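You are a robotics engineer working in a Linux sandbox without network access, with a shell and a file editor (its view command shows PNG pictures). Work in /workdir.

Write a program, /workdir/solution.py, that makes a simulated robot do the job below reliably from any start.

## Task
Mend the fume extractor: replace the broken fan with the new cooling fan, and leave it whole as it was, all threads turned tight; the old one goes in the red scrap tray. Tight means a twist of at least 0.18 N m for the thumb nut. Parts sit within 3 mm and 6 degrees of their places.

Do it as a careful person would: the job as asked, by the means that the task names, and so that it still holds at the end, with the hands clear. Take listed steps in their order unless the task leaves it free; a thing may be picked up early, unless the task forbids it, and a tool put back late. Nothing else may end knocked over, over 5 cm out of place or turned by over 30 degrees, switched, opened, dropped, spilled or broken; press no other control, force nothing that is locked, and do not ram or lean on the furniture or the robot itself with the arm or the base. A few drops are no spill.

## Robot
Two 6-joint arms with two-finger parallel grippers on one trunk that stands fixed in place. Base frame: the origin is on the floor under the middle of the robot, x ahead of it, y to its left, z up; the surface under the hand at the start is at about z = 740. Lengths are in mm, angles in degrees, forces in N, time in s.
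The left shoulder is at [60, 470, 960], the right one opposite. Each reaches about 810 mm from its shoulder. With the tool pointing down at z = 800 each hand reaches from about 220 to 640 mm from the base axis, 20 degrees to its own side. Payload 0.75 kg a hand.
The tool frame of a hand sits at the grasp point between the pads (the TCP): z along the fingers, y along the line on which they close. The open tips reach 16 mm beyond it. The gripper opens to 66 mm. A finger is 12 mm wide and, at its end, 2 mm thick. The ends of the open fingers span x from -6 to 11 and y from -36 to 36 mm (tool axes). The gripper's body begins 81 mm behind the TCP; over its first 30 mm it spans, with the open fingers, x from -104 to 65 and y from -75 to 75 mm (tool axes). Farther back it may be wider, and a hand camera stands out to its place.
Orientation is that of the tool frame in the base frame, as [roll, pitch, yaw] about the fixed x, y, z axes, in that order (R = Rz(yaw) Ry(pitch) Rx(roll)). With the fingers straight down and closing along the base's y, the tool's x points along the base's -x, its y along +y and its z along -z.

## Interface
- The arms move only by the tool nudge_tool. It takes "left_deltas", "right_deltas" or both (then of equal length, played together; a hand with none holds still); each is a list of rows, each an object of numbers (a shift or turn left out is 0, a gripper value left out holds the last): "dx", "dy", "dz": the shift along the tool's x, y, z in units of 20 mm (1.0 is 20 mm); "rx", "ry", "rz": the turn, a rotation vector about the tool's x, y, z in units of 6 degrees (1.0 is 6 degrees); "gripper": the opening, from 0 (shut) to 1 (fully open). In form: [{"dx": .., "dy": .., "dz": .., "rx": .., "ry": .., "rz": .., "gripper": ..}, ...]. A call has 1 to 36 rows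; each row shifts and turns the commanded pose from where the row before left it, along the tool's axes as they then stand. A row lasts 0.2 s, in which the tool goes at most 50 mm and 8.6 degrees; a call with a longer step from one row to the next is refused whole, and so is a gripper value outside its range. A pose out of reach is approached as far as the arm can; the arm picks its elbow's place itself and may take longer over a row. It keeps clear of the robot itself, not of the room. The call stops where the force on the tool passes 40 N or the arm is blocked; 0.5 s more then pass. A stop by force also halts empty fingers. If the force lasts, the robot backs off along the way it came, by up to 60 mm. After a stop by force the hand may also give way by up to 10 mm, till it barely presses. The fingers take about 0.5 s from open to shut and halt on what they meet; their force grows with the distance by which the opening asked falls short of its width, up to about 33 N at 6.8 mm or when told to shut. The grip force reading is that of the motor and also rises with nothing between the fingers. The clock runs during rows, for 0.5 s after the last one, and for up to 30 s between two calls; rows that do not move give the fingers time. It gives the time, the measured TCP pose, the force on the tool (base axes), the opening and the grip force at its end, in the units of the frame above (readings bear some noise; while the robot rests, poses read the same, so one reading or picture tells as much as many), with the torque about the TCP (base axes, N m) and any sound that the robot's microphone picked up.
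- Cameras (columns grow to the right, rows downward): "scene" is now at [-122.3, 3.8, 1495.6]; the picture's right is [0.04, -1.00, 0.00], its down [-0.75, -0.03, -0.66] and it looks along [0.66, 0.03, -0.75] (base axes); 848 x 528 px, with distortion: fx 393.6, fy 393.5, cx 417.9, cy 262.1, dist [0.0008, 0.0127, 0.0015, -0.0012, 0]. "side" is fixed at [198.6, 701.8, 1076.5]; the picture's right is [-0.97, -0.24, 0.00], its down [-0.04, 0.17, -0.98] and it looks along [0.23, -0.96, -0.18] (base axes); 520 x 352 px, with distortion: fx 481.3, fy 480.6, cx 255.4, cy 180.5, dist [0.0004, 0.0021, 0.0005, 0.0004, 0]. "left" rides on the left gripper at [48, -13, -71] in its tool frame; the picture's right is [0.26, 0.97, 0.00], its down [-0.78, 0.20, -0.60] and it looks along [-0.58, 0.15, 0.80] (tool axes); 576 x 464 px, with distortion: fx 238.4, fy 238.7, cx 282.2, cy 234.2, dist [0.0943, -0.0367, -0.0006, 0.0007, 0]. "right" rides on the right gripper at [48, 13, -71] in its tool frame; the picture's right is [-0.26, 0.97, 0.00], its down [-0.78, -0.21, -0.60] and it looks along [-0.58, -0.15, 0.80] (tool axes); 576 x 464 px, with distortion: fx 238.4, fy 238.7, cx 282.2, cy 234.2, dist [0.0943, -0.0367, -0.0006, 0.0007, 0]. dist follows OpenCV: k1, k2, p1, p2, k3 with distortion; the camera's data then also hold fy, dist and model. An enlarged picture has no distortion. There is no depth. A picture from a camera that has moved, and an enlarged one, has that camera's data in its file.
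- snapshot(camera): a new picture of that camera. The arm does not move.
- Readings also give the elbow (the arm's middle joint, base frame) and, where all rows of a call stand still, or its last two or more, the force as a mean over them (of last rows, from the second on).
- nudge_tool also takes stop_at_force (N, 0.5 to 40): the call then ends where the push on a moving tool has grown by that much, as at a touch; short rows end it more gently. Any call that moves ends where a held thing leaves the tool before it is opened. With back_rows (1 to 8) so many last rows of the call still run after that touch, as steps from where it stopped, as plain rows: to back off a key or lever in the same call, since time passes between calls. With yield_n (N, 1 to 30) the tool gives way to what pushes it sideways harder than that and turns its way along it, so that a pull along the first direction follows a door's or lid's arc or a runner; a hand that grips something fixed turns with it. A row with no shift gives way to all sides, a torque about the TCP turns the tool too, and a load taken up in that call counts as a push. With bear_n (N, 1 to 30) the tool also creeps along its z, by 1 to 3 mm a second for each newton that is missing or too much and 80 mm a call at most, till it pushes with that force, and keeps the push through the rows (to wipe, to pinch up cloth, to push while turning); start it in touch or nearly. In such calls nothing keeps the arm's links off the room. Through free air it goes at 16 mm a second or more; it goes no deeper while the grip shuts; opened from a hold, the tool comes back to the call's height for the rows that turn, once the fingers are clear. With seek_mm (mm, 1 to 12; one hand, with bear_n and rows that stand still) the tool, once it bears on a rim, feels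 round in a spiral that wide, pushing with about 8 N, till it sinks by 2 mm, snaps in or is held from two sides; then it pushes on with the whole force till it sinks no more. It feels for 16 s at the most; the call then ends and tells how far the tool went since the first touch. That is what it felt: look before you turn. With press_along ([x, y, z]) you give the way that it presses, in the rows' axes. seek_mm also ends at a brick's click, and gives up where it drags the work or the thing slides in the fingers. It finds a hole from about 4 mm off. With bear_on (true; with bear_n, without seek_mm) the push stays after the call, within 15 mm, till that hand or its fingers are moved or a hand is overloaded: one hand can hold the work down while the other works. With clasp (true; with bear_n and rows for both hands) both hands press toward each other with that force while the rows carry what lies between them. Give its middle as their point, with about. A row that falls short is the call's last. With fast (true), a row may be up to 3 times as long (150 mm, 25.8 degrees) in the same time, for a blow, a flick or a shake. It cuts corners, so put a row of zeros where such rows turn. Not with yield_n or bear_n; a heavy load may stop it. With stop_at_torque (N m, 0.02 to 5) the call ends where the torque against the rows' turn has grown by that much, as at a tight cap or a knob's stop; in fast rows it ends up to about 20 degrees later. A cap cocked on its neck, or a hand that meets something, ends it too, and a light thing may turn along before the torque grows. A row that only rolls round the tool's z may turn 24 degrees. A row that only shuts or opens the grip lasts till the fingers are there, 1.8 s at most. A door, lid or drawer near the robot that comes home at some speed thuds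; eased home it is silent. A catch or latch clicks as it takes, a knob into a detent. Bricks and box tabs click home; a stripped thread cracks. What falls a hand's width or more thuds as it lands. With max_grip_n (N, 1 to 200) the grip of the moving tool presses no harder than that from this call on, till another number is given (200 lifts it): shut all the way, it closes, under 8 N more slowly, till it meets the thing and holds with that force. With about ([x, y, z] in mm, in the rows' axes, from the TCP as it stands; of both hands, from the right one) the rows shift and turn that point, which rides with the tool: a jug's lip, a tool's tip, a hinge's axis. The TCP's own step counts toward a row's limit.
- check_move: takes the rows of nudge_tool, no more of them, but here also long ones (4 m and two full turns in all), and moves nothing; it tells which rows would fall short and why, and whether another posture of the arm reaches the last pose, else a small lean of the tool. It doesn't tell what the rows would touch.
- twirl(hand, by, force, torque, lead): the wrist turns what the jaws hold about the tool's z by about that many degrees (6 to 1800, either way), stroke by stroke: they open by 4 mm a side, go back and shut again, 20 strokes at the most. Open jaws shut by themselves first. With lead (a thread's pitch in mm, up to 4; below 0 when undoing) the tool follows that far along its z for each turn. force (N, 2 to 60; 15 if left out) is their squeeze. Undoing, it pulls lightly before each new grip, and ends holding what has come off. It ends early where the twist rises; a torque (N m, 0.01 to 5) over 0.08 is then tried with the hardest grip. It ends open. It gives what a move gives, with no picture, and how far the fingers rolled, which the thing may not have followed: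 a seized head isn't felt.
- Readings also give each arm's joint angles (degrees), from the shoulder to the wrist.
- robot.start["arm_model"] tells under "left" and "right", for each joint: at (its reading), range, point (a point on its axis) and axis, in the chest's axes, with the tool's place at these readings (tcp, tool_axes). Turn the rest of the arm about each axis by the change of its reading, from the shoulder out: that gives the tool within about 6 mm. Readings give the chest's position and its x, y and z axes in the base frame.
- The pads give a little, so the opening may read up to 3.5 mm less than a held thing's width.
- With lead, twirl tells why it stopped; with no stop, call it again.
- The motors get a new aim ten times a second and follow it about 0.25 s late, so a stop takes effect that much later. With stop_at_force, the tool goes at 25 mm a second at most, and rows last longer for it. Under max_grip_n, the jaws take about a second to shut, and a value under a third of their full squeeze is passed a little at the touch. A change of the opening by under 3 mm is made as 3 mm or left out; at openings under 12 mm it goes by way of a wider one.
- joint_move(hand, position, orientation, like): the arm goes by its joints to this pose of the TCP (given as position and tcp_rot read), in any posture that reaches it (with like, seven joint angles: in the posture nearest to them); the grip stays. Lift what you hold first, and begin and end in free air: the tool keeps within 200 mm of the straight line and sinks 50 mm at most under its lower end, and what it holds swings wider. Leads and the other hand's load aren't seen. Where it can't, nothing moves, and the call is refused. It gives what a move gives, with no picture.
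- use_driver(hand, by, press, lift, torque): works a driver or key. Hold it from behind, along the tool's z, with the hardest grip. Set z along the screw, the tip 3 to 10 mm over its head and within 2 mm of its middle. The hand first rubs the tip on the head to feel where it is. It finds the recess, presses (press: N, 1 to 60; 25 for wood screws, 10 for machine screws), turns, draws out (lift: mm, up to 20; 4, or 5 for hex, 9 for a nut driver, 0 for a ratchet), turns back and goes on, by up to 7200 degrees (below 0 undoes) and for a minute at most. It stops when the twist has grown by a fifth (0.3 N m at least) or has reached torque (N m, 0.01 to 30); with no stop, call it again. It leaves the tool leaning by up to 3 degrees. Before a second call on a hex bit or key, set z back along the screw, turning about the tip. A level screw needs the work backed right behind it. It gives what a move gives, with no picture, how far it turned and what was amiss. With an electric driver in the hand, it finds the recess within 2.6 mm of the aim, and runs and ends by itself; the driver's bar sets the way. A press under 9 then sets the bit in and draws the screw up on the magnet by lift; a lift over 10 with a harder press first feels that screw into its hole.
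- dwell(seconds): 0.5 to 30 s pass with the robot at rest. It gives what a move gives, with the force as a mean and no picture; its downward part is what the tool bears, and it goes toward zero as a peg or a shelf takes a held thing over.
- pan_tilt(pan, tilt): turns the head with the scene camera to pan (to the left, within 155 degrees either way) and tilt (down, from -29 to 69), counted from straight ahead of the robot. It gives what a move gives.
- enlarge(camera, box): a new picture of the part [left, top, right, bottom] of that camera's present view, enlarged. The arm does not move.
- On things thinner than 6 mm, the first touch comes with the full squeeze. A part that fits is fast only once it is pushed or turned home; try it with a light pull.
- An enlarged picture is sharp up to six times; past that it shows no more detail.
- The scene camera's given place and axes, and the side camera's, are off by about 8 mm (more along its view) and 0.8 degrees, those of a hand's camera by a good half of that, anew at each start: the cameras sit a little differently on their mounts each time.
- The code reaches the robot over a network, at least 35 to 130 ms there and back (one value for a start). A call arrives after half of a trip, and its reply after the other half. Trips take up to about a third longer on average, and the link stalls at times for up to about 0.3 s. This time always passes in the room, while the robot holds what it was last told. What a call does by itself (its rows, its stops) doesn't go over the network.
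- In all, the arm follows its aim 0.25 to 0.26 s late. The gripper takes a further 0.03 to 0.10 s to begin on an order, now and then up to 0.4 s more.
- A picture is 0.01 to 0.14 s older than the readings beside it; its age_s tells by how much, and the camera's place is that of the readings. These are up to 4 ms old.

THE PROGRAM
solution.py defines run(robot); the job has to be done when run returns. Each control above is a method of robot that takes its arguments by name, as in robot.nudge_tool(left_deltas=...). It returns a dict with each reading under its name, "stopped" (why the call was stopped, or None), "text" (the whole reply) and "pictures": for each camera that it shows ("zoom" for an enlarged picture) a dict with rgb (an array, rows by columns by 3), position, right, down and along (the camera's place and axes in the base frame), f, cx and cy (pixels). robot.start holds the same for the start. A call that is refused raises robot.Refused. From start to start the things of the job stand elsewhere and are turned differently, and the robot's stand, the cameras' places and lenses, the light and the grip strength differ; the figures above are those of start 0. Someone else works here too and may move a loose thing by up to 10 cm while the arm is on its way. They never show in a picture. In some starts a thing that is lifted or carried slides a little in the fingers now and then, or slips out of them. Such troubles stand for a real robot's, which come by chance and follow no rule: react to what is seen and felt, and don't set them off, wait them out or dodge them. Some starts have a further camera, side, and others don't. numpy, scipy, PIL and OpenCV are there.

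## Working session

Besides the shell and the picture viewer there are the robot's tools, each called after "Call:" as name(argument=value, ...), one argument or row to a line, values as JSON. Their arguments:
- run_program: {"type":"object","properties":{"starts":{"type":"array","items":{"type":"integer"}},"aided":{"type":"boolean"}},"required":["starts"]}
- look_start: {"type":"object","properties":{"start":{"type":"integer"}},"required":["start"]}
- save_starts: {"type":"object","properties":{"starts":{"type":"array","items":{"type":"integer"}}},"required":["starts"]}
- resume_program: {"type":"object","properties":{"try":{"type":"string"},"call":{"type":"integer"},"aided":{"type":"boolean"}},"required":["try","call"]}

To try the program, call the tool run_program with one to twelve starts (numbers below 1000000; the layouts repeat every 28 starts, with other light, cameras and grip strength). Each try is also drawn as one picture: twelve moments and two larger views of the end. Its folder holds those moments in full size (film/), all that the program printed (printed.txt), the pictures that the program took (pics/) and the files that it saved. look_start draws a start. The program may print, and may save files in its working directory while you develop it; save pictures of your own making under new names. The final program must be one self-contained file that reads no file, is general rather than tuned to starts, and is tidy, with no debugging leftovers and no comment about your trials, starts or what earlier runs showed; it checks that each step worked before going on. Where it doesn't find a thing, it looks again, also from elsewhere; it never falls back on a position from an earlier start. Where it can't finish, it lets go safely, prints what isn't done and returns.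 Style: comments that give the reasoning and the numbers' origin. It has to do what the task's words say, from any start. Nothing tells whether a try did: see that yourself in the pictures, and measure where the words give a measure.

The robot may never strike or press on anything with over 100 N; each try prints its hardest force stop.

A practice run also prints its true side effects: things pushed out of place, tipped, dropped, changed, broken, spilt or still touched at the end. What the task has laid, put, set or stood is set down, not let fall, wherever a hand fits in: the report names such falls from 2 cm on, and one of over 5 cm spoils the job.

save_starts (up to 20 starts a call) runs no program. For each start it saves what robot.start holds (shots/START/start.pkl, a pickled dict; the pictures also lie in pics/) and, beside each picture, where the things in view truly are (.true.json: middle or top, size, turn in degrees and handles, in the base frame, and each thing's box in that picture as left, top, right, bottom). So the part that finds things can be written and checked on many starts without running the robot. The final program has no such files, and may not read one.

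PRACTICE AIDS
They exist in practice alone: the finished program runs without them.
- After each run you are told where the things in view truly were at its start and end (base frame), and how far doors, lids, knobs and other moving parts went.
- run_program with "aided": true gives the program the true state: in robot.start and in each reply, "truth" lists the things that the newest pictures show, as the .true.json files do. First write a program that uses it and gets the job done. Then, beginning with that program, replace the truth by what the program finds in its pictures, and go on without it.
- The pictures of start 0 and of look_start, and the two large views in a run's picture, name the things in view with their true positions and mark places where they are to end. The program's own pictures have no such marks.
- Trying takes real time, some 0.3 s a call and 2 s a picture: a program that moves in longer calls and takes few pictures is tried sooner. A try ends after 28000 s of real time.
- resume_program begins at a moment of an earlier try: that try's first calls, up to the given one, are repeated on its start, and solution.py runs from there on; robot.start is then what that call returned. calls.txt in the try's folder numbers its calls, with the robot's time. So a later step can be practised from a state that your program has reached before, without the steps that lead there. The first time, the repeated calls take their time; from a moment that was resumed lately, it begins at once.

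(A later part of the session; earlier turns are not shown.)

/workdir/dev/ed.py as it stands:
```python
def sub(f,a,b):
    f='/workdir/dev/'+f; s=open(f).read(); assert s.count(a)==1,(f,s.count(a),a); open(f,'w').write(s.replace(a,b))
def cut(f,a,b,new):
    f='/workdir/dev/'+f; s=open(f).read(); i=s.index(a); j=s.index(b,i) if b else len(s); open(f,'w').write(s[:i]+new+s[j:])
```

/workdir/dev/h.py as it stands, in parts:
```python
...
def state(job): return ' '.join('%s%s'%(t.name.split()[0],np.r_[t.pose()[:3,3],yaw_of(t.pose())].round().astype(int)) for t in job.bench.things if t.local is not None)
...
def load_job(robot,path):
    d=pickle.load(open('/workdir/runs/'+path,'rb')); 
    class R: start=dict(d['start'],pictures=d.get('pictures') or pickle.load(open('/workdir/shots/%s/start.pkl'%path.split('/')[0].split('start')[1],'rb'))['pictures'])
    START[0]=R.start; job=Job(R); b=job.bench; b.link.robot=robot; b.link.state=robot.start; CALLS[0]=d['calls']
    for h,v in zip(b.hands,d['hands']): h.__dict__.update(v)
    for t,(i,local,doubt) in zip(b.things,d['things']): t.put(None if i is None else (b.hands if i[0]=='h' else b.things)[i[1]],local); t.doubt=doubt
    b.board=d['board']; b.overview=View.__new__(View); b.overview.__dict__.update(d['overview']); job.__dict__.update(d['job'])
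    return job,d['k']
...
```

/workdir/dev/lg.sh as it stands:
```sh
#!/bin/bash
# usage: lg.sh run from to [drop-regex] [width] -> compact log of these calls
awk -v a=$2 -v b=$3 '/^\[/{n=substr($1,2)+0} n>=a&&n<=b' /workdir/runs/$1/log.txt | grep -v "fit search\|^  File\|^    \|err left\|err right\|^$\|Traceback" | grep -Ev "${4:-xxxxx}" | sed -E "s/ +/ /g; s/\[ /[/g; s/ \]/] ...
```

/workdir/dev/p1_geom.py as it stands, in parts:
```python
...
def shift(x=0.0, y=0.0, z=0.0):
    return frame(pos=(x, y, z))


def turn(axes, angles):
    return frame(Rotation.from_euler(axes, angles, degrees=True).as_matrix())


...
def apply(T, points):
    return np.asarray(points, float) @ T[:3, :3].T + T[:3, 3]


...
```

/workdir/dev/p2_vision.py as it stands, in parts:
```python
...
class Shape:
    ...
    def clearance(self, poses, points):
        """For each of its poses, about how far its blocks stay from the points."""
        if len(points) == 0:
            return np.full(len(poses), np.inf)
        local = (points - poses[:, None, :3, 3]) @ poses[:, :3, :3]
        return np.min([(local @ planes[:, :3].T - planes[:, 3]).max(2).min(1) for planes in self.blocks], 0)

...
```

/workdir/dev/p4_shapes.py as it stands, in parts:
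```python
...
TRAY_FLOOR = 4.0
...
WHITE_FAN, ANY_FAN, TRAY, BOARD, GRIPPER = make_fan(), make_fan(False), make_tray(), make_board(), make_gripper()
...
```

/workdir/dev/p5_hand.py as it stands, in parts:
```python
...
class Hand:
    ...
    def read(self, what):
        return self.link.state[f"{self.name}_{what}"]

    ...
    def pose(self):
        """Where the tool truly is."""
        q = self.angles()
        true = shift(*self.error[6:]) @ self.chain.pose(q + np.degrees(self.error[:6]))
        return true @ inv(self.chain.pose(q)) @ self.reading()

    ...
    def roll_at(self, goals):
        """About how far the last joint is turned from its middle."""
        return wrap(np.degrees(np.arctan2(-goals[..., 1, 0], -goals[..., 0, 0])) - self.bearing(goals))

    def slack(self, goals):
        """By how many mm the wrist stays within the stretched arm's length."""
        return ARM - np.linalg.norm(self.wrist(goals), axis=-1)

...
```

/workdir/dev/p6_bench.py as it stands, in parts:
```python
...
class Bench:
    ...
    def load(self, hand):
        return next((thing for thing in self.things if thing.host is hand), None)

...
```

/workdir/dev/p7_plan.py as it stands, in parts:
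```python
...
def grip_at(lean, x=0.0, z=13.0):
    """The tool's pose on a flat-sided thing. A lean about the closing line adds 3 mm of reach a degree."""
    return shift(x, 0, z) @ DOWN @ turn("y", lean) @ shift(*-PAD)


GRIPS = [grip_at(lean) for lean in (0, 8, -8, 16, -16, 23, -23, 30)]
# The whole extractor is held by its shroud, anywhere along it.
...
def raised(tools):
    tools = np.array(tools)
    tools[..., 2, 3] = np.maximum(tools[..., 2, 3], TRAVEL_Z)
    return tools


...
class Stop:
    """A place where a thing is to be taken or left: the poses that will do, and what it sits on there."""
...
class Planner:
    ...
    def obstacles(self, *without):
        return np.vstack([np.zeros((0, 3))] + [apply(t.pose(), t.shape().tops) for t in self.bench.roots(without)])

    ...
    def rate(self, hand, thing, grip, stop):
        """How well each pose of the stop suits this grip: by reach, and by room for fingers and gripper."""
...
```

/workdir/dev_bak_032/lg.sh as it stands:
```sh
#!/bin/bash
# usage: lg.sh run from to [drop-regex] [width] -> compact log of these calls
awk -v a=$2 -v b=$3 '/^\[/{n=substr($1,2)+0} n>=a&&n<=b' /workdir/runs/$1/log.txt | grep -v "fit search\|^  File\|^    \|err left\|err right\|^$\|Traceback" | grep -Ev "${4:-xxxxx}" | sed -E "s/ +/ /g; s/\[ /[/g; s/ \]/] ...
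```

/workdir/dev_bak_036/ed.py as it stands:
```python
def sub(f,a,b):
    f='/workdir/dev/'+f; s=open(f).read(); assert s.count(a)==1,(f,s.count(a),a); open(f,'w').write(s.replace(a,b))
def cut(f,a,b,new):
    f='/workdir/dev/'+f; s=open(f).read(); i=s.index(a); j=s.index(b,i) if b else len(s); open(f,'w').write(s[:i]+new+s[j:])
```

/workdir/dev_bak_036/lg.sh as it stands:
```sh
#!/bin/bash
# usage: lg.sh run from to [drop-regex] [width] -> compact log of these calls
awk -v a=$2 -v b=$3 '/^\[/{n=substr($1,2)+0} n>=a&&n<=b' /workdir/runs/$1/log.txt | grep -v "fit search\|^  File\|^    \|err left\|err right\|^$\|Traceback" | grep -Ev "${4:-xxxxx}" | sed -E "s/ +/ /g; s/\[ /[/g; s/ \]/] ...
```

Call:
run_program(
  starts=[4,5,6,7,8,9,10,11,13,14,15,16],
  aided=true,
)

```text
start 4: the program ran to its end; ended at 870 s after 527 calls; force stops 0; side effects: none; picture: runs/037_start4/film.png
truly, at the start (base frame, mm): fume extractor base middle [387.0, -53.0, 797.0], turned -92.0 degrees; cooling fan middle [288.0, -14.0, 758.0], turned 161.0 degrees; fan shroud middle [387.0, -53.0, 800.0], turned -92.0 degrees; carbon filter middle [387.0, -53.0, 818.0], turned -92.0 degrees; intake grille middle [387.0, -53.0, 830.0], turned -92.0 degrees; thumb nut middle [389.0, 12.0, 842.0], turned -92.0 degrees; thumb nut middle [385.0, -118.0, 842.0], turned -92.0 degrees; red scrap tray top [352.0, -285.0, 752.0], turned -13.0 degrees; red scrap tray middle [352.0, -285.0, 763.0], turned -13.0 degrees; grey parts board middle [391.0, -81.0, 744.0], turned -88.0 degrees; fume extractor leaflet middle [665.0, -40.0, 873.0], turned -90.0 degrees
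truly, at the end (base frame, mm): fume extractor base middle [377.0, -42.0, 797.0], turned -89.0 degrees; cooling fan middle [378.0, -67.0, 798.0], turned -89.0 degrees; fan shroud middle [378.0, -43.0, 800.0], turned -89.0 degrees; carbon filter middle [378.0, -43.0, 818.0], turned -89.0 degrees; intake grille middle [378.0, -43.0, 830.0], turned -89.0 degrees; thumb nut middle [376.0, 23.0, 842.0], turned -125.0 degrees; thumb nut middle [379.0, -107.0, 842.0], turned -34.0 degrees; broken fan middle [353.0, -282.0, 762.0], turned -147.0 degrees; red scrap tray top [352.0, -285.0, 752.0], turned -13.0 degrees; red scrap tray middle [352.0, -285.0, 763.0], turned -13.0 degrees; orange cloth middle [604.0, 427.0, 766.0], its own corners [[490.0, 469.0, 741.0], [630.0, 443.0, 741.0], [746.0, 349.0, 741.0], [548.0, 468.0, 800.0]], 19% lying open; grey parts board middle [391.0, -80.0, 744.0], turned -88.0 degrees
Looking from elsewhere, since the left hand's camera does not show its fingers well.
1@20 2@33 3@78 4@130 5@149 6@152 7@172 8@207 9@244 10@381 11@513 12@524 13@527

start 5: the program ran to its end; ended at 825 s after 521 calls; force stops 0; side effects: none; picture: runs/037_start5/film.png
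truly, at the start (base frame, mm): fume extractor base middle [474.0, -84.0, 797.0], turned -117.0 degrees; cooling fan middle [368.0, -236.0, 758.0], turned -82.0 degrees; fan shroud middle [474.0, -84.0, 800.0], turned -117.0 degrees; carbon filter middle [474.0, -84.0, 818.0], turned -117.0 degrees; intake grille middle [474.0, -84.0, 830.0], turned -117.0 degrees; thumb nut middle [504.0, -27.0, 842.0], turned -117.0 degrees; thumb nut middle [444.0, -142.0, 842.0], turned -117.0 degrees; red scrap tray top [503.0, -292.0, 752.0], turned -90.0 degrees; grey parts board middle [444.0, -46.0, 744.0], turned -90.0 degrees; red scrap tray middle [503.0, -292.0, 763.0], turned -90.0 degrees; fume extractor leaflet middle [715.0, -40.0, 873.0], turned -90.0 degrees
truly, at the end (base frame, mm): fume extractor base middle [471.0, -84.0, 797.0], turned -116.0 degrees; cooling fan middle [460.0, -106.0, 798.0], turned -26.0 degrees; fan shroud middle [471.0, -83.0, 800.0], turned -116.0 degrees; carbon filter middle [471.0, -83.0, 818.0], turned -116.0 degrees; intake grille middle [471.0, -83.0, 830.0], turned -116.0 degrees; thumb nut middle [499.0, -25.0, 842.0], turned -47.0 degrees; thumb nut middle [442.0, -142.0, 842.0], turned -5.0 degrees; broken fan middle [495.0, -291.0, 762.0], turned -151.0 degrees; red scrap tray top [503.0, -292.0, 752.0], turned -90.0 degrees; red scrap tray middle [503.0, -292.0, 763.0], turned -90.0 degrees; orange cloth middle [654.0, 427.0, 766.0], its own corners [[540.0, 469.0, 741.0], [680.0, 443.0, 741.0], [796.0, 349.0, 741.0], [598.0, 468.0, 800.0]], 19% lying open
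1@18 2@30 3@81 4@129 5@147 6@150 7@168 8@207 9@244 10@371 11@507 12@518 13@521

start 6: the program ran to its end; ended at 899 s after 563 calls; force stops 0; side effects: none; picture: runs/037_start6/film.png
truly, at the start (base frame, mm): fume extractor base middle [400.0, -75.0, 797.0], turned -74.0 degrees; cooling fan middle [331.0, -223.0, 758.0], turned -81.0 degrees; fan shroud middle [400.0, -75.0, 800.0], turned -74.0 degrees; carbon filter middle [400.0, -75.0, 818.0], turned -74.0 degrees; intake grille middle [400.0, -75.0, 830.0], turned -74.0 degrees; thumb nut middle [383.0, -12.0, 842.0], turned -74.0 degrees; thumb nut middle [418.0, -137.0, 842.0], turned -74.0 degrees; red scrap tray top [509.0, -297.0, 752.0], turned -90.0 degrees; red scrap tray middle [509.0, -297.0, 763.0], turned -90.0 degrees; grey parts board middle [449.0, -52.0, 744.0], turned -90.0 degrees
truly, at the end (base frame, mm): fume extractor base middle [394.0, -57.0, 797.0], turned -72.0 degrees; cooling fan middle [402.0, -81.0, 798.0], turned 18.0 degrees; fan shroud middle [395.0, -58.0, 800.0], turned -72.0 degrees; carbon filter middle [395.0, -58.0, 818.0], turned -72.0 degrees; intake grille middle [395.0, -58.0, 830.0], turned -72.0 degrees; thumb nut middle [375.0, 5.0, 842.0], turned -106.0 degrees; thumb nut middle [414.0, -119.0, 842.0], turned 32.0 degrees; broken fan middle [509.0, -295.0, 762.0], turned -150.0 degrees; red scrap tray top [509.0, -297.0, 752.0], turned -90.0 degrees; red scrap tray middle [509.0, -297.0, 763.0], turned -90.0 degrees; orange cloth middle [654.0, 427.0, 766.0], its own corners [[540.0, 469.0, 741.0], [680.0, 443.0, 741.0], [796.0, 349.0, 741.0], [598.0, 468.0, 800.0]], 19% lying open
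1@18 2@30 3@77 4@128 5@146 6@149 7@167 8@203 9@243 10@374 11@547 12@560 13@563

start 7: the program ran to its end; ended at 889 s after 553 calls; force stops 0; side effects: none; picture: runs/037_start7/film.png
truly, at the start (base frame, mm): fume extractor base middle [460.0, 27.0, 797.0], turned -72.0 degrees; cooling fan middle [352.0, -190.0, 758.0], turned 49.0 degrees; fan shroud middle [460.0, 27.0, 800.0], turned -72.0 degrees; carbon filter middle [460.0, 27.0, 818.0], turned -72.0 degrees; intake grille middle [460.0, 27.0, 830.0], turned -72.0 degrees; thumb nut middle [440.0, 89.0, 842.0], turned -72.0 degrees; thumb nut middle [480.0, -35.0, 842.0], turned -72.0 degrees; red scrap tray top [506.0, -279.0, 752.0], turned -87.0 degrees; grey parts board middle [433.0, -37.0, 744.0], turned -87.0 degrees; red scrap tray middle [506.0, -279.0, 763.0], turned -87.0 degrees; fume extractor leaflet middle [715.0, -40.0, 873.0], turned -90.0 degrees
truly, at the end (base frame, mm): fume extractor base middle [463.0, 33.0, 797.0], turned -75.0 degrees; cooling fan middle [470.0, 8.0, 798.0], turned -165.0 degrees; fan shroud middle [464.0, 32.0, 800.0], turned -75.0 degrees; carbon filter middle [464.0, 32.0, 818.0], turned -75.0 degrees; intake grille middle [464.0, 32.0, 830.0], turned -75.0 degrees; thumb nut middle [446.0, 96.0, 842.0], turned -62.0 degrees; thumb nut middle [480.0, -30.0, 842.0], turned 89.0 degrees; broken fan middle [498.0, -279.0, 762.0], turned -163.0 degrees; red scrap tray top [506.0, -279.0, 752.0], turned -87.0 degrees; red scrap tray middle [506.0, -279.0, 763.0], turned -87.0 degrees; orange cloth middle [654.0, 427.0, 766.0], its own corners [[540.0, 469.0, 741.0], [680.0, 443.0, 741.0], [796.0, 349.0, 741.0], [598.0,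 468.0, 800.0]], 19% lying open
1@18 2@35 3@75 4@129 5@147 6@150 7@168 8@200 Trying again, since the cover does not go down on the studs.
9@279 10@406 11@536 12@550 13@553

start 8: the program ran to its end; ended at 866 s after 524 calls; force stops 0; side effects: none; picture: runs/037_start8/film.png
truly, at the start (base frame, mm): fume extractor base middle [460.0, 19.0, 797.0], turned -89.0 degrees; cooling fan middle [326.0, -62.0, 758.0], turned -162.0 degrees; fan shroud middle [459.0, 19.0, 800.0], turned -89.0 degrees; carbon filter middle [459.0, 19.0, 818.0], turned -89.0 degrees; intake grille middle [459.0, 19.0, 830.0], turned -89.0 degrees; thumb nut middle [458.0, 84.0, 842.0], turned -89.0 degrees; thumb nut middle [461.0, -46.0, 842.0], turned -89.0 degrees; red scrap tray top [455.0, -335.0, 752.0], turned -90.0 degrees; red scrap tray middle [455.0, -335.0, 763.0], turned -90.0 degrees; grey parts board middle [395.0, -90.0, 744.0], turned -90.0 degrees; fume extractor leaflet middle [663.0, -68.0, 873.0], turned -92.0 degrees; orange cloth middle [604.0, 377.0, 766.0], its own corners [[490.0, 419.0, 741.0], [630.0, 393.0, 741.0], [746.0, 299.0, 741.0], [548.0, 418.0, 800.0]], 19% lying open
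truly, at the end (base frame, mm): fume extractor base middle [460.0, 20.0, 797.0], turned -89.0 degrees; cooling fan middle [460.0, -5.0, 798.0], turned -89.0 degrees; fan shroud middle [460.0, 20.0, 800.0], turned -89.0 degrees; carbon filter middle [460.0, 20.0, 818.0], turned -89.0 degrees; intake grille middle [459.0, 20.0, 830.0], turned -89.0 degrees; thumb nut middle [459.0, 85.0, 842.0], turned 0.0 degrees; thumb nut middle [460.0, -45.0, 842.0], turned -51.0 degrees; broken fan middle [455.0, -337.0, 762.0], turned 15.0 degrees; red scrap tray top [455.0, -335.0, 752.0], turned -90.0 degrees; red scrap tray middle [455.0, -335.0, 763.0], turned -90.0 degrees; orange cloth middle [604.0, 377.0, 766.0], its own corners [[490.0, 419.0, 741.0], [630.0, 393.0, 741.0], [746.0, 299.0, 741.0], [548.0, 418.0, 800.0]], 19% lying open; grey parts board middle [395.0, -90.0, 744.0], turned -90.0 degrees
1@18 2@34 3@81 4@127 5@146 6@149 7@168 8@203 9@239 Trying again, since the thumb nut is not where it was.
10@376 11@509 12@521 13@524

start 9: the program ran to its end; ended at 810 s after 518 calls; force stops 0; side effects: none; picture: runs/037_start9/film.png
truly, at the start (base frame, mm): fume extractor base middle [343.0, -79.0, 797.0], turned -111.0 degrees; cooling fan middle [291.0, -242.0, 758.0], turned -174.0 degrees; fan shroud middle [343.0, -79.0, 800.0], turned -111.0 degrees; carbon filter middle [343.0, -79.0, 818.0], turned -111.0 degrees; intake grille middle [343.0, -79.0, 830.0], turned -111.0 degrees; thumb nut middle [366.0, -18.0, 842.0], turned -111.0 degrees; thumb nut middle [319.0, -140.0, 842.0], turned -111.0 degrees; red scrap tray top [455.0, -285.0, 752.0], turned -90.0 degrees; grey parts board middle [395.0, -40.0, 744.0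], turned -90.0 degrees; red scrap tray middle [455.0, -285.0, 763.0], turned -90.0 degrees; fume extractor leaflet middle [665.0, -40.0, 873.0], turned -90.0 degrees
truly, at the end (base frame, mm): fume extractor base middle [335.0, -78.0, 797.0], turned -111.0 degrees; cooling fan middle [326.0, -102.0, 798.0], turned -111.0 degrees; fan shroud middle [334.0, -78.0, 800.0], turned -111.0 degrees; carbon filter middle [334.0, -78.0, 818.0], turned -111.0 degrees; intake grille middle [335.0, -78.0, 830.0], turned -111.0 degrees; thumb nut middle [358.0, -17.0, 842.0], turned -8.0 degrees; thumb nut middle [312.0, -139.0, 842.0], turned 33.0 degrees; broken fan middle [456.0, -284.0, 762.0], turned -151.0 degrees; red scrap tray top [455.0, -285.0, 752.0], turned -90.0 degrees; red scrap tray middle [455.0, -285.0, 763.0], turned -90.0 degrees; orange cloth middle [604.0, 427.0, 766.0], its own corners [[490.0, 469.0, 741.0], [630.0, 443.0, 741.0], [746.0, 349.0, 741.0], [548.0, 468.0, 800.0]], 19% lying open
1@18 2@29 3@68 4@117 5@135 6@138 7@156 8@202 9@241 10@372 11@504 12@515 13@518

start 10: the program ran to its end; ended at 913 s after 559 calls; force stops 0; side effects: none; picture: runs/037_start10/film.png
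truly, at the start (base frame, mm): fume extractor base middle [481.0, -49.0, 797.0], turned -53.0 degrees; cooling fan middle [327.0, -224.0, 758.0], turned -72.0 degrees; fan shroud middle [481.0, -49.0, 800.0], turned -53.0 degrees; carbon filter middle [481.0, -49.0, 818.0], turned -53.0 degrees; intake grille middle [481.0, -49.0, 830.0], turned -53.0 degrees; thumb nut middle [442.0, 2.0, 842.0], turned -53.0 degrees; thumb nut middle [521.0, -101.0, 842.0], turned -53.0 degrees; red scrap tray top [328.0, -354.0, 752.0], turned -34.0 degrees; grey parts board middle [448.0, -91.0, 744.0], turned -90.0 degrees; red scrap tray middle [328.0, -354.0, 763.0], turned -34.0 degrees; fume extractor leaflet middle [715.0, -40.0, 873.0], turned -90.0 degrees
truly, at the end (base frame, mm): fume extractor base middle [469.0, -54.0, 797.0], turned -57.0 degrees; cooling fan middle [483.0, -75.0, 798.0], turned 33.0 degrees; fan shroud middle [470.0, -55.0, 800.0], turned -56.0 degrees; carbon filter middle [470.0, -55.0, 818.0], turned -56.0 degrees; intake grille middle [470.0, -55.0, 830.0], turned -56.0 degrees; thumb nut middle [434.0, 0.0, 842.0], turned -86.0 degrees; thumb nut middle [505.0, -109.0, 842.0], turned -70.0 degrees; broken fan middle [331.0, -354.0, 762.0], turned -156.0 degrees; red scrap tray top [328.0, -354.0, 752.0], turned -34.0 degrees; red scrap tray middle [328.0, -354.0, 763.0], turned -34.0 degrees; orange cloth middle [654.0, 427.0, 766.0], its own corners [[540.0, 469.0, 741.0], [680.0, 443.0, 741.0], [796.0, 349.0, 741.0], [598.0, 468.0, 800.0]], 19% lying open; grey parts board middle [448.0, -91.0, 744.0], turned -90.0 degrees
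1@18 2@37 3@90 4@147 5@165 6@168 7@186 8@221 9@257 10@392 Trying again, since the extractor is not where it was.
11@542 12@556 13@559

start 11: the program ran to its end; ended at 811 s after 507 calls; force stops 0; side effects: none; picture: runs/037_start11/film.png
truly, at the start (base frame, mm): fume extractor base middle [478.0, -74.0, 797.0], turned -121.0 degrees; cooling fan middle [335.0, 58.0, 758.0], turned -157.0 degrees; fan shroud middle [478.0, -74.0, 800.0], turned -121.0 degrees; carbon filter middle [478.0, -74.0, 818.0], turned -121.0 degrees; intake grille middle [478.0, -74.0, 830.0], turned -121.0 degrees; thumb nut middle [512.0, -18.0, 842.0], turned -121.0 degrees; thumb nut middle [444.0, -129.0, 842.0], turned -121.0 degrees; red scrap tray top [330.0, -256.0, 752.0], turned -106.0 degrees; red scrap tray middle [330.0, -256.0, 763.0], turned -106.0 degrees; grey parts board middle [427.0, -38.0, 744.0], turned -89.0 degrees; fume extractor leaflet middle [715.0, 34.0, 873.0], turned -89.0 degrees
truly, at the end (base frame, mm): fume extractor base middle [471.0, -76.0, 797.0], turned -120.0 degrees; cooling fan middle [484.0, -54.0, 798.0], turned -120.0 degrees; cooling fan middle [459.0, -98.0, 798.0], turned -120.0 degrees; fan shroud middle [472.0, -75.0, 800.0], turned -120.0 degrees; carbon filter middle [472.0, -75.0, 818.0], turned -120.0 degrees; intake grille middle [472.0, -75.0, 830.0], turned -120.0 degrees; thumb nut middle [504.0, -20.0, 842.0], turned 132.0 degrees; thumb nut middle [438.0, -132.0, 842.0], turned 28.0 degrees; broken fan middle [332.0, -254.0, 762.0], turned -151.0 degrees; red scrap tray top [330.0, -256.0, 752.0], turned -106.0 degrees; red scrap tray middle [330.0, -256.0, 763.0], turned -106.0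 degrees; orange cloth middle [654.0, 427.0, 766.0], its own corners [[540.0, 469.0, 741.0], [680.0, 443.0, 741.0], [796.0, 349.0, 741.0], [598.0, 468.0, 800.0]], 19% lying open
1@18 2@31 3@79 4@126 5@144 6@147 7@165 8@211 9@248 10@368 11@493 12@504 13@507

start 13: the program ran to its end; ended at 918 s after 593 calls; force stops 0; side effects: none; picture: runs/037_start13/film.png
truly, at the start (base frame, mm): fume extractor base middle [426.0, -14.0, 797.0], turned -82.0 degrees; cooling fan middle [458.0, -181.0, 758.0], turned 63.0 degrees; fan shroud middle [426.0, -14.0, 800.0], turned -82.0 degrees; carbon filter middle [426.0, -14.0, 818.0], turned -82.0 degrees; intake grille middle [426.0, -14.0, 830.0], turned -82.0 degrees; thumb nut middle [418.0, 51.0, 842.0], turned -82.0 degrees; thumb nut middle [435.0, -78.0, 842.0], turned -82.0 degrees; red scrap tray top [505.0, -285.0, 752.0], turned -90.0 degrees; grey parts board middle [445.0, -40.0, 744.0], turned -90.0 degrees; red scrap tray middle [505.0, -285.0, 763.0], turned -90.0 degrees; fume extractor leaflet middle [715.0, -66.0, 873.0], turned -89.0 degrees
truly, at the end (base frame, mm): fume extractor base middle [424.0, -17.0, 797.0], turned -81.0 degrees; cooling fan middle [428.0, -42.0, 798.0], turned 99.0 degrees; fan shroud middle [425.0, -18.0, 800.0], turned -81.0 degrees; carbon filter middle [424.0, -18.0, 818.0], turned -81.0 degrees; intake grille middle [425.0, -18.0, 830.0], turned -81.0 degrees; thumb nut middle [415.0, 47.0, 842.0], turned -28.0 degrees; thumb nut middle [434.0, -81.0, 842.0], turned 74.0 degrees; broken fan middle [498.0, -285.0, 762.0], turned -150.0 degrees; red scrap tray top [505.0, -285.0, 752.0], turned -90.0 degrees; red scrap tray middle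 [505.0, -285.0, 763.0], turned -90.0 degrees; orange cloth middle [654.0, 427.0, 766.0], its own corners [[540.0, 469.0, 741.0], [680.0, 443.0, 741.0], [796.0, 349.0, 741.0], [598.0, 468.0, 800.0]], 19% lying open
1@18 2@34 3@77 4@122 5@140 6@143 7@161 8@192 9@312 10@445 11@577 12@590 13@593

start 14: the program ran to its end; ended at 332 s after 164 calls; force stops 0; side effects: none; picture: runs/037_start14/film.png
truly, at the start (base frame, mm): fume extractor base middle [481.0, 97.0, 797.0], turned 5.0 degrees; cooling fan middle [524.0, -121.0, 756.0], turned 145.0 degrees; fan shroud middle [481.0, 97.0, 800.0], turned 5.0 degrees; carbon filter middle [481.0, 97.0, 818.0], turned 5.0 degrees; intake grille middle [481.0, 97.0, 830.0], turned 5.0 degrees; thumb nut middle [416.0, 91.0, 842.0], turned 5.0 degrees; thumb nut middle [546.0, 102.0, 842.0], turned 5.0 degrees; red scrap tray top [673.0, -178.0, 752.0], turned 165.0 degrees; grey parts board middle [555.0, 74.0, 744.0], turned -45.0 degrees; orange cloth middle [373.0, 552.0, 766.0], its own corners [[263.0, 501.0, 741.0], [380.0, 582.0, 741.0], [528.0, 597.0, 741.0], [304.0, 541.0, 800.0]], 19% lying open; fume extractor leaflet middle [746.0, 265.0, 873.0], turned -45.0 degrees
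truly, at the end (base frame, mm): fume extractor base middle [426.0, 137.0, 797.0], turned 32.0 degrees; cooling fan middle [404.0, 123.0, 798.0], turned 32.0 degrees; cooling fan middle [524.0, -121.0, 756.0], turned 145.0 degrees; fan shroud middle [476.0, 286.0, 760.0], turned 135.0 degrees; carbon filter middle [476.0, 286.0, 778.0], turned 135.0 degrees; intake grille middle [477.0, 286.0, 790.0], turned 135.0 degrees; thumb nut middle [321.0, 211.0, 755.0], turned 86.0 degrees; thumb nut middle [403.0, 273.0, 755.0], turned -177.0 degrees; broken fan middle [448.0, 151.0, 798.0], turned 32.0 degrees; red scrap tray top [673.0, -178.0, 752.0], turned 165.0 degrees; orange cloth middle [373.0, 552.0, 766.0], its own corners [[263.0, 501.0, 741.0], [380.0, 582.0, 741.0], [528.0, 597.0, 741.0], [304.0, 541.0, 800.0]], 19% lying open
1@18 2@29 3@87 4@138 5@157 6@160 Trying again, since no hand can bring the broken fan to its place.
Trying again, since no hand can bring the broken fan to its place.
Trying again, since no hand can bring the broken fan to its place.
Trying again, since no hand can bring the broken fan to its place.
FAILED 6 put the broken fan in the scrap tray 164 Trouble('no hand can bring the broken fan to its place')
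extractor[446 148 748  31] scrap[ 690 -171  748  164] cover[496 295 748 134] new[ 542 -110  747   55] broken[468 161 788  31] sound[424 134 788  31] thumb[341 223 748 -76] thumb[422 284 748 -46]

start 15: the program ran to its end; ended at 901 s after 565 calls; force stops 0; side effects: none; picture: runs/037_start15/film.png
truly, at the start (base frame, mm): fume extractor base middle [414.0, 89.0, 797.0], turned -134.0 degrees; cooling fan middle [293.0, -117.0, 758.0], turned 36.0 degrees; fan shroud middle [414.0, 89.0, 800.0], turned -134.0 degrees; carbon filter middle [414.0, 89.0, 818.0], turned -134.0 degrees; intake grille middle [414.0, 89.0, 830.0], turned -134.0 degrees; thumb nut middle [460.0, 136.0, 842.0], turned -134.0 degrees; thumb nut middle [369.0, 43.0, 842.0], turned -134.0 degrees; red scrap tray top [505.0, -285.0, 752.0], turned -90.0 degrees; grey parts board middle [445.0, -40.0, 744.0], turned -90.0 degrees; red scrap tray middle [505.0, -285.0, 763.0], turned -90.0 degrees
truly, at the end (base frame, mm): fume extractor base middle [418.0, 93.0, 797.0], turned -133.0 degrees; cooling fan middle [400.0, 75.0, 798.0], turned 47.0 degrees; fan shroud middle [417.0, 93.0, 800.0], turned -133.0 degrees; carbon filter middle [417.0, 92.0, 818.0], turned -133.0 degrees; intake grille middle [417.0, 92.0, 830.0], turned -133.0 degrees; thumb nut middle [462.0, 141.0, 842.0], turned -62.0 degrees; thumb nut middle [373.0, 46.0, 842.0], turned -79.0 degrees; broken fan middle [506.0, -282.0, 762.0], turned -150.0 degrees; red scrap tray top [505.0, -285.0, 752.0], turned -90.0 degrees; red scrap tray middle [505.0, -285.0, 763.0], turned -90.0 degrees; orange cloth middle [654.0, 427.0, 766.0], its own corners [[540.0, 469.0, 741.0], [680.0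, 443.0, 741.0], [796.0, 349.0, 741.0], [598.0, 468.0, 800.0]], 19% lying open
Looking from elsewhere, since the right hand's camera does not show its fingers well.
1@20 2@31 3@78 4@131 5@149 6@152 7@170 8@205 Trying again, since the cover does not go down on the studs.
9@292 10@421 11@549 12@562 13@565

start 16: the program ran to its end; ended at 888 s after 524 calls; force stops 0; side effects: none; picture: runs/037_start16/film.png
truly, at the start (base frame, mm): fume extractor base middle [480.0, -95.0, 797.0], turned -67.0 degrees; cooling fan middle [343.0, -135.0, 758.0], turned 0.0 degrees; fan shroud middle [480.0, -95.0, 800.0], turned -67.0 degrees; carbon filter middle [480.0, -95.0, 818.0], turned -67.0 degrees; intake grille middle [480.0, -95.0, 830.0], turned -67.0 degrees; thumb nut middle [455.0, -35.0, 842.0], turned -67.0 degrees; thumb nut middle [505.0, -155.0, 842.0], turned -67.0 degrees; red scrap tray top [409.0, -283.0, 752.0], turned 139.0 degrees; grey parts board middle [490.0, -48.0, 744.0], turned -89.0 degrees; red scrap tray middle [409.0, -283.0, 763.0], turned 139.0 degrees; fume extractor leaflet middle [765.0, -40.0, 873.0], turned -90.0 degrees
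truly, at the end (base frame, mm): fume extractor base middle [476.0, -86.0, 797.0], turned -67.0 degrees; cooling fan middle [486.0, -109.0, 798.0], turned 113.0 degrees; fan shroud middle [476.0, -86.0, 800.0], turned -66.0 degrees; carbon filter middle [476.0, -85.0, 818.0], turned -67.0 degrees; intake grille middle [476.0, -85.0, 830.0], turned -67.0 degrees; thumb nut middle [450.0, -26.0, 842.0], turned -76.0 degrees; thumb nut middle [501.0, -146.0, 842.0], turned -178.0 degrees; broken fan middle [409.0, -283.0, 762.0], turned 35.0 degrees; red scrap tray top [409.0, -282.0, 752.0], turned 139.0 degrees; red scrap tray middle [409.0, -282.0, 763.0], turned 139.0 degrees
1@18 2@31 3@81 4@137 5@159 6@162 7@180 8@218 9@251 10@376 11@510 12@521 13@524
```

```bash
cd /workdir/dev; cat lib.py | head -30; cat > off.py <<'EOF'
# offline: load a checkpoint without a robot
import glob,os
os.chdir('/tmp')
exec(''.join(open(f).read() for f in sorted(glob.glob('/workdir/dev/p[0-9]_*.py')))+open('/workdir/dev/h.py').read())
class NoRobot: start=None
def ck(path):
    job,k=load_job(NoRobot,path); d=pickle.load(open('/workdir/runs/'+path,'rb')); job.bench.link.state=d['start']; return job
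EOF
cat > t20.py <<'EOF'
exec(open('/workdir/dev/off.py').read())
job=ck('037_start14/ck6.pk'); b=job.bench; P=job.plan
print(state(job)); print(b.right.error[6:], b.right.chain.points[:2])
poses=np.array([b.tray.pose() @ shift(z=TRAY_FLOOR) @ turn("z", a) for a in range(0, 360, 15)])
for lean in (16,23,30,37,44,-30,-37):
    g=grip_at(lean); t=poses@g; h=b.right
    k=np.argmax(h.slack(t)); print(lean,h.slack(t)[k],h.slack(raised(t))[k],h.roll_at(t)[k],P.rate(h,b.old_fan,g,Stop(poses,b.tray)).max(),GRIPPER.clearance(t[k:k+1],apply(b.tray.pose(),TRAY.tops)),GRIPPER.clearance(t[k:k+1],P.obstacles(b.tray)),t[k][:3,3])
EOF
python3 t20.py
```

```text
import glob,pickle,sys,json
from scipy.spatial import ConvexHull
for f in sorted(glob.glob('/workdir/dev/p[0-9]_*.py')): exec(compile(open(f).read(),f,'exec'))
np.set_printoptions(precision=2, suppress=True, linewidth=200)
sys.path.insert(0,'/workdir/dev')
from mont import mont
def ld(f): return pickle.load(open(glob.glob(f)[0],'rb'))
def draw(view, items, zoom=1, crop=True):
    im=cv2.resize(view.rgb[:,:,::-1],None,fx=zoom,fy=zoom,interpolation=cv2.INTER_CUBIC).copy()
    allp=[]
    for shape,pose in items:
        pts,pix,nrm,con,sl=visible_edges(view,shape,inv(view.pose)@pose)
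        if len(pts)==0: continue
        off,st=edge_candidates(view,pix,nrm,con,3)
        ok=np.any((st>0)&(np.abs(off)<3*np.hypot(.35,sl*view.f[0]/np.median(pts[:,2]))[:,None]),1)
        for p,o in zip(pix,ok):
            q=((p+.5)*zoom-.5)
            cv2.circle(im,tuple(np.round(q*16).astype(int)),20,(0,255,0) if o else (255,0,255),-1,cv2.LINE_AA,4)
        allp.append(pix*zoom)
    if crop and allp:
        p=np.vstack(allp); a=np.maximum(p.min(0)-30,0).astype(int); b=(p.max(0)+30).astype(int)
        im=im[a[1]:b[1],a[0]:b[0]]
    return im
def rectify(view, pose, z, hx, hy, s=6):
    x,y=np.meshgrid(np.arange(-hx*s,hx*s+1)/s,-np.arange(-hy*s,hy*s+1)/s)
    P=apply(pose,np.stack([x,y,np.full(x.shape,z)],-1))
    im=cv2.remap(view.rgb,view.project(P).astype(np.float32),None,cv2.INTER_CUBIC)[:,:,::-1].copy()
    for k in range(-(hx//10)*10,hx+1,10):
        cv2.line(im,((k+hx)*s,0),((k+hx)*s,8),(0,255,255),1); cv2.putText(im,str(k),((k+hx)*s-8,20),0,.35,(0,255,255),1)
    for k in range(-(hy//10)*10,hy+1,10):
extractor[453 138 748  31] scrap[ 690 -171  748  164] cover[510 288 748 134] new[ 541 -110  747   55] broken[475 152 788  31] sound[431 125 788  31] thumb[352 215 748 -75] thumb[439 273 748 -45]
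[13.3  9.4 -0.2] [[  60.1 -470.   912. ]
 [  60.1 -470.   960. ]]
16 -16.544011147366746 -30.421740251129904 -175.84776766021204 -inf [42.4] [58.3] [ 685.8 -173.5  773. ]
23 7.318923167784192 -5.4049355483740555 -175.68174446769575 -inf [40.2] [44.2] [ 685.  -173.9  772.3]
30 29.727956304957274 18.904280182839557 -175.51168710522117 -inf [38.3] [33.9] [ 684.3 -174.4  771.5]
37 50.15356469890298 42.04607925652306 -175.34109317863462 -0.5786593658554551 [36.2] [23.1] [ 683.6 -174.7  770.7]
44 68.04868300394514 63.523463029426125 -175.17425105861903 -0.478512617824483 [31.8] [17.4] [ 683.1 -175.   769.7]
-30 25.473129358569736 14.667966481967028 4.454803090418864 -1.3271266623815108 [14.8] [36.8] [ 688.1 -172.3  774. ]
-37 46.33052542705377 38.12847593532467 4.625605442456987 -0.6343324489374872 [8.4] [26.8] [ 687.1 -172.8  773.7]
```

View /workdir/runs/037_start14/film.png

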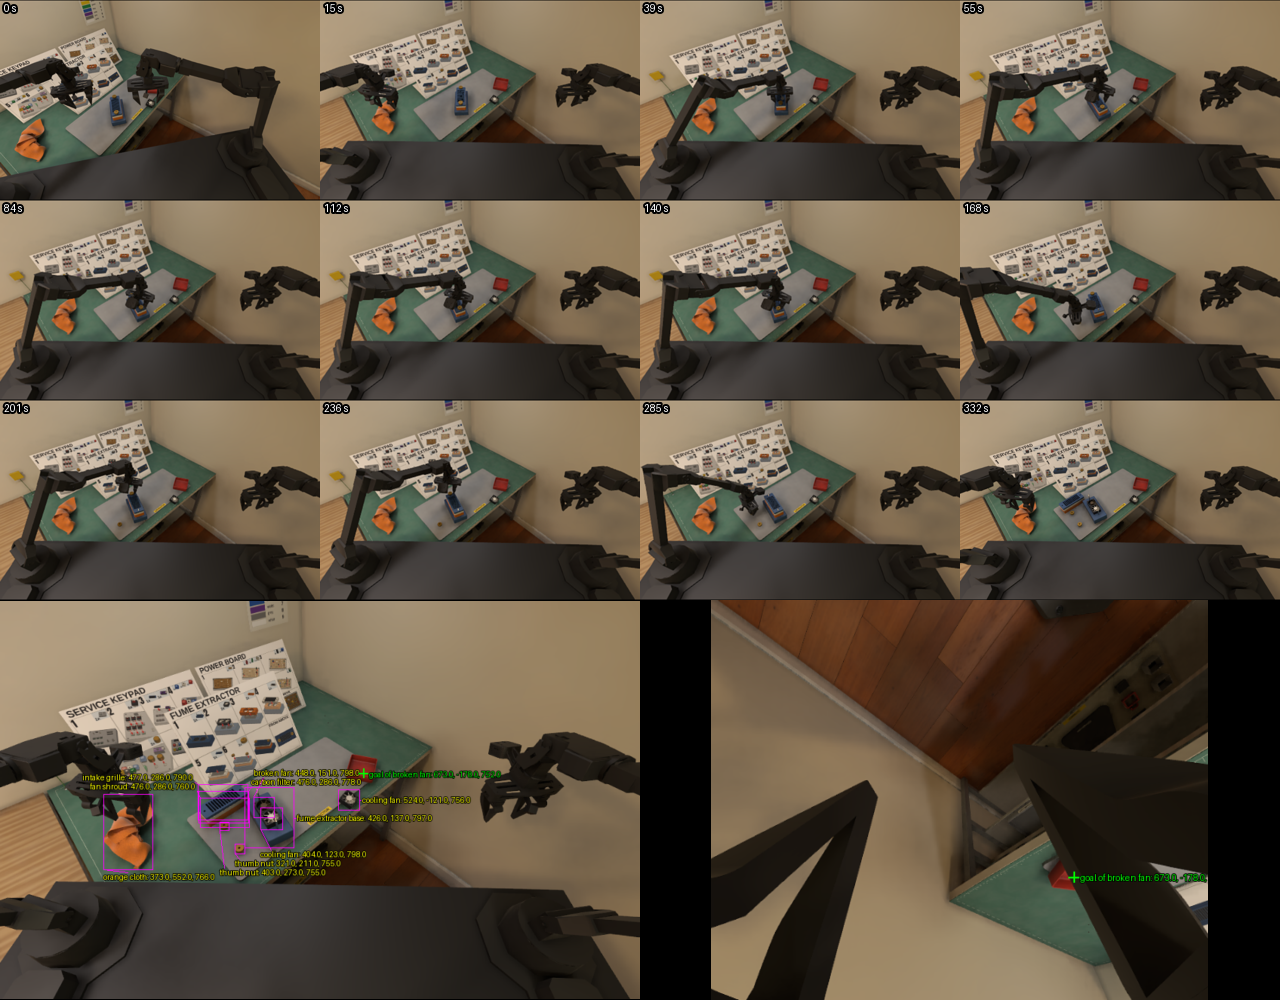

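```bash
cd /workdir/dev; python3 - <<'EOF'
from ed import *
sub('p7_plan.py','(0, 8, -8, 16, -16, 23, -23, 30)]','(0, 8, -8, 16, -16, 23, -23, 30, -30, 36, -36)]')
EOF
./lg.sh 037_start7 216 250 "fit watch|fit find_load" 150 | sed -E 's/(filter|grille|fan|tray|nut|broken)\[\S+ ?//g'
```

```text
216 l 4 [338.9 -27.1 875.1] F [6.3 -9.8 -1.1] Tz -0.02 gap 57.0 
218 rel [-0.3 -1.5 65.5 -0.3 0. -0.1]
218 T shroud[338,-24,865]/-70/0 
219 l 2 [337.3 -27. 874.4] F [5.5 -8.3 -1.4] Tz -0.01 gap 57.0 
221 rel [0.5 0.1 64.9 0.3 -0.1 0.3]
221 T shroud[337,-24,864]/-70/0 
222 l 2 [336.7 -26. 871.2] F [0.6 -1.7 0.6] Tz 0.02 gap 57.0 
223 l 2 [337.1 -27.6 869.6] F [0. -0.5 0.9] Tz 0.01 gap 57.0 
224 l 2 [336.9 -27.2 867.1] F [-3.7 6.5 -0.9] Tz -0.02 gap 57.0 
225 l 2 [337.5 -27. 867.1] F [-1.4 4.3 -0.1] Tz -0.02 gap 57.0 
226 l 2 [338. -28.1 865.6] F [-0.4 0. 0.9] Tz 0.01 gap 57.0 
227 l 2 [337. -27.7 862.] F [0.9 -1.3 0.1] Tz -0.03 gap 57.0 
229 rel [-0.1 0.4 52.5 0.1 -0.2 -0.2]
229 T shroud[336,-24,852]/-70/0 
230 l 9 [337.2 -26.8 837.5] F [0.9 -1.1 0.5] Tz 0.0 gap 57.0 
232 rel [0.8 0.7 28.3 0.4 0.1 -0.]
232 T shroud[336,-23,827]/-70/0 
233 l 12 [336.9 -27.6 810.] F [1. -2.2 11.5] Tz -0.03 gap 57.0 
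235 rel [3.7 0.1 0.1 -0.5 -3.2 1.6]
235 T shroud[336,-24,800]/-70/0 
235 let_go
235 choose cover ('left', 'lean 3', [array([467. , 86.5, 748. , 123.1])])
235 set_down left
236 r 12 [305.1 -415.6 982.] F [4.6 1.9 -0.9] Tz 0.0 gap 61.8 
237 l 16 [463. 88.7 897.] F [7.2 -5.9 -2.4] Tz -0.02 gap 57.0 
238 l 8 [463.4 86.9 795.1] F [0.4 0.2 0.8] Tz -0.01 gap 57.0 
239 l 4 [462.9 86.4 778.2] F [0.3 -0.5 0.7] Tz -0.02 gap 57.0 
240 l 5 [462.8 86. 770.] F [-7.2 7.4 5.6] Tz -0.06 gap 57.0 
240 release left cover
241 l 2 [66] [463.7 85.2 770.1] F [5.3 -3.8 -0.9] Tz 0.0 gap 66.0 
242 l 9 [464.5 84.4 824.5] F [0.7 -0.5 -3.9] Tz 0.02 gap 66.0 
243 l 16 [306.5 427.4 982.6] F [4.4 -0.2 -0.6] Tz 0.02 gap 66.0 
243 survey
244 fit survey extractor 0.75 450 [-0.5 7.3 1.6 0.8 0.3 -0.2]
244 fit survey scrap tray 0.69 189 [-2.7 6.1 -4.3 0.1 -0.3 0.4]
244 fit survey cover 0.91 468 [-3.4 7. -0.4 1.6 0. -1.7]
244 fit survey thumb nut 0.91 60 [-10.8 -0.2 3.9 -0.3 0.5 0.1]
244 fit survey thumb nut 0.86 57 [-0.9 -4.7 -0.9 -0.3 -0.2 0.]
244 choose cover ('left', 'lean 0', [array([463.2, 79.8, 748. , 121.6]), array([338. , -33.2, 788. , 109.7])])
244 grasp left cover
245 l 16 [66] [457.4 83.1 899.4] F [-5.1 5.4 0.3] Tz -0.01 gap 66.0 
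246 l 4 [456.9 82.5 853.4] F [1.1 -0.2 2.2] Tz -0.03 gap 66.0 
247 fit look cover 1.00 349 [-0.2 -6.7 -0.1 0.1 -0.1 0.2]
247 T shroud[462,88,760]/-58/0 
248 l 6 [463.1 86.3 817.] F [1.1 -1.2 1.4] Tz 0.03 gap 66.0 
249 l 2 [462.8 86.2 818.2] F [1.8 -1.8 -3.7] Tz 0.02 gap 66.0 
250 fit look cover 1.00 346 [0. -0.2 -0.1 0.1 -0. -0.1]
```

```bash
cd /workdir/dev; ./lg.sh 037_start15 221 266 "fit watch|fit find_load" 150 | sed -E 's/(filter|grille|fan|tray|nut|broken)\[\S+ ?//g'
```

```text
221 l 4 [338.7 54.5 871.2] F [4.4 -6.5 -2.7] Tz 0.02 gap 57.0 
223 rel [-0.6 2.2 65.2 0.3 -0.7 0.5]
223 T shroud[333,48,863]/-90/1 
224 l 2 [340.3 55.1 870.5] F [5.5 -7.5 -2.4] Tz 0.07 gap 57.0 
226 rel [0.2 0.2 64.2 -0.5 -0.5 -0.3]
226 T shroud[335,49,862]/-91/1 
227 l 2 [340.7 54.6 869.2] F [0.8 -1.1 1.] Tz -0.01 gap 57.0 
228 l 2 [340.3 55.3 866.4] F [-1.6 2.2 0.5] Tz -0.02 gap 57.0 
229 l 2 [340. 55.4 864.5] F [-3.3 3.3 -0.2] Tz -0.01 gap 57.0 
230 l 2 [340.3 54.6 862.8] F [-3.5 4.2 0.3] Tz 0.06 gap 57.0 
231 l 2 [340.2 54.4 861.9] F [-3.1 3.4 0.9] Tz 0.12 gap 57.0 
232 l 2 [340.6 53.6 861.7] F [-1.9 1.7 2.] Tz 0.11 gap 57.0 
234 rel [-1.2 -0.1 55.2 -0.6 -0.6 0.5]
234 T shroud[335,48,854]/-90/2 
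235 l 10 [340.4 54.2 835.8] F [0.1 -0.8 0.7] Tz 0.07 gap 57.0 
237 rel [-0.4 -0.8 25.3 -0. 2.1 -1.2]
237 T shroud[335,48,827]/-90/2 
238 l 11 [342.1 52.9 827.6] F [-13. 21.3 27.3] Tz -0.02 gap 57.0 
240 rel [-1.2 -2.6 17.9 0.5 0.9 -0.7]
240 T shroud[336,47,820]/-90/0 
240 let_go
240 choose cover ('left', 'lean -1', [array([477.6, 136.1, 748. , 89.6])])
240 set_down left
241 r 12 [326.7 -426.3 981.4] F [3.6 1.6 0.3] Tz 0.02 gap 61.8 
242 l 15 [480.7 135.5 897.5] F [-8.5 7.9 -2.8] Tz 0.02 gap 57.0 
243 l 8 [479.8 134.6 791.6] F [1.1 -0.7 0.3] Tz -0.01 gap 57.0 
244 l 3 [480.5 132.5 776.1] F [-3.3 1.9 1.3] Tz -0.02 gap 57.0 
245 l 5 [480.3 132.9 768.4] F [-2.6 3.3 6.5] Tz 0.0 gap 57.0 
245 release left cover
246 l 2 [66] [481.3 132.2 770.] F [-3.6 3.2 -1.1] Tz 0.0 gap 66.0 
247 l 9 [482.5 131.4 822.3] F [0.3 -1.7 -3.2] Tz -0.04 gap 66.0 
248 l 17 [306. 418.2 976.7] F [4.9 -0.9 0.] Tz 0.02 gap 66.0 
248 survey
249 fit survey extractor 0.84 448 [0.5 3.8 1.5 -0.2 0.6 0.4]
249 fit survey scrap tray 0.77 216 [1.3 1.5 1.6 0.1 0.9 0.4]
249 fit survey cover 0.93 446 [0.9 6.3 -1.3 1. -0.4 1.5]
249 fit survey thumb nut 0.89 59 [-1.9 -3. -0.3 -0.1 0.5 -0.]
249 fit survey thumb nut 0.85 56 [-5.6 5.2 -3.7 0.1 0.9 0.3]
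249 choose cover ('left', 'lean 0', [array([471.2, 136.4, 748. , 90.9]), array([328.4, 55. , 788. , 89.4])])
249 grasp left cover
250 l 15 [66] [477.6 134.8 898.6] F [-6.8 6.4 -0.8] Tz -0.02 gap 66.0 
251 l 5 [477.1 134.8 853.8] F [1. -0.7 2.7] Tz 0.03 gap 66.0 
252 fit look cover 1.00 349 [-2.6 -3.7 -0.2 0.1 0.1 -1.]
252 T shroud[477,129,760]/-89/0 
253 l 6 [479.4 132. 818.4] F [-0.3 -0.3 2.6] Tz -0.01 gap 66.0 
254 fit look cover 1.00 346 [-0.1 -0.3 0.1 0.1 -0.1 0.]
255 l 10 [479.8 131.6 769.1] F [0.5 -1.9 2.4] Tz 0.0 gap 66.0 
256 l 2 [0] [479.9 131.4 768.9] F [-0.8 1.6 -0.7] Tz -0.01 gap 57.0 
256 lift left
257 l 5 [480.9 130.7 783.9] F [1.1 -1. -5.4] Tz 0.03 gap 57.0 
258 T shroud[478,129,775]/-89/0 
259 l 16 [337.4 52.1 897.9] F [5.1 -7.6 -2.5] Tz -0.02 gap 57.0 
260 l 2 [339.7 52.8 885.7] F [-0.2 -0.3 1.3] Tz 0.0 gap 57.0 
261 r 12 [309.3 -218.1 911.4] F [-3.6 -4.1 -0.5] Tz -0.02 gap 61.8 
263 rel [0.3 0.1 76.3 -0.4 0.2 0.2]
263 T shroud[334,49,876]/-90/0 
263 land left
264 l 5 [340.1 52.4 872.1] F [0.2 -1. 0.8] Tz 0.0 gap 57.0 
266 rel [-0.7 -0.2 63.8 0. 0.2 -0.4]
266 T shroud[334,48,863]/-90/0 
```

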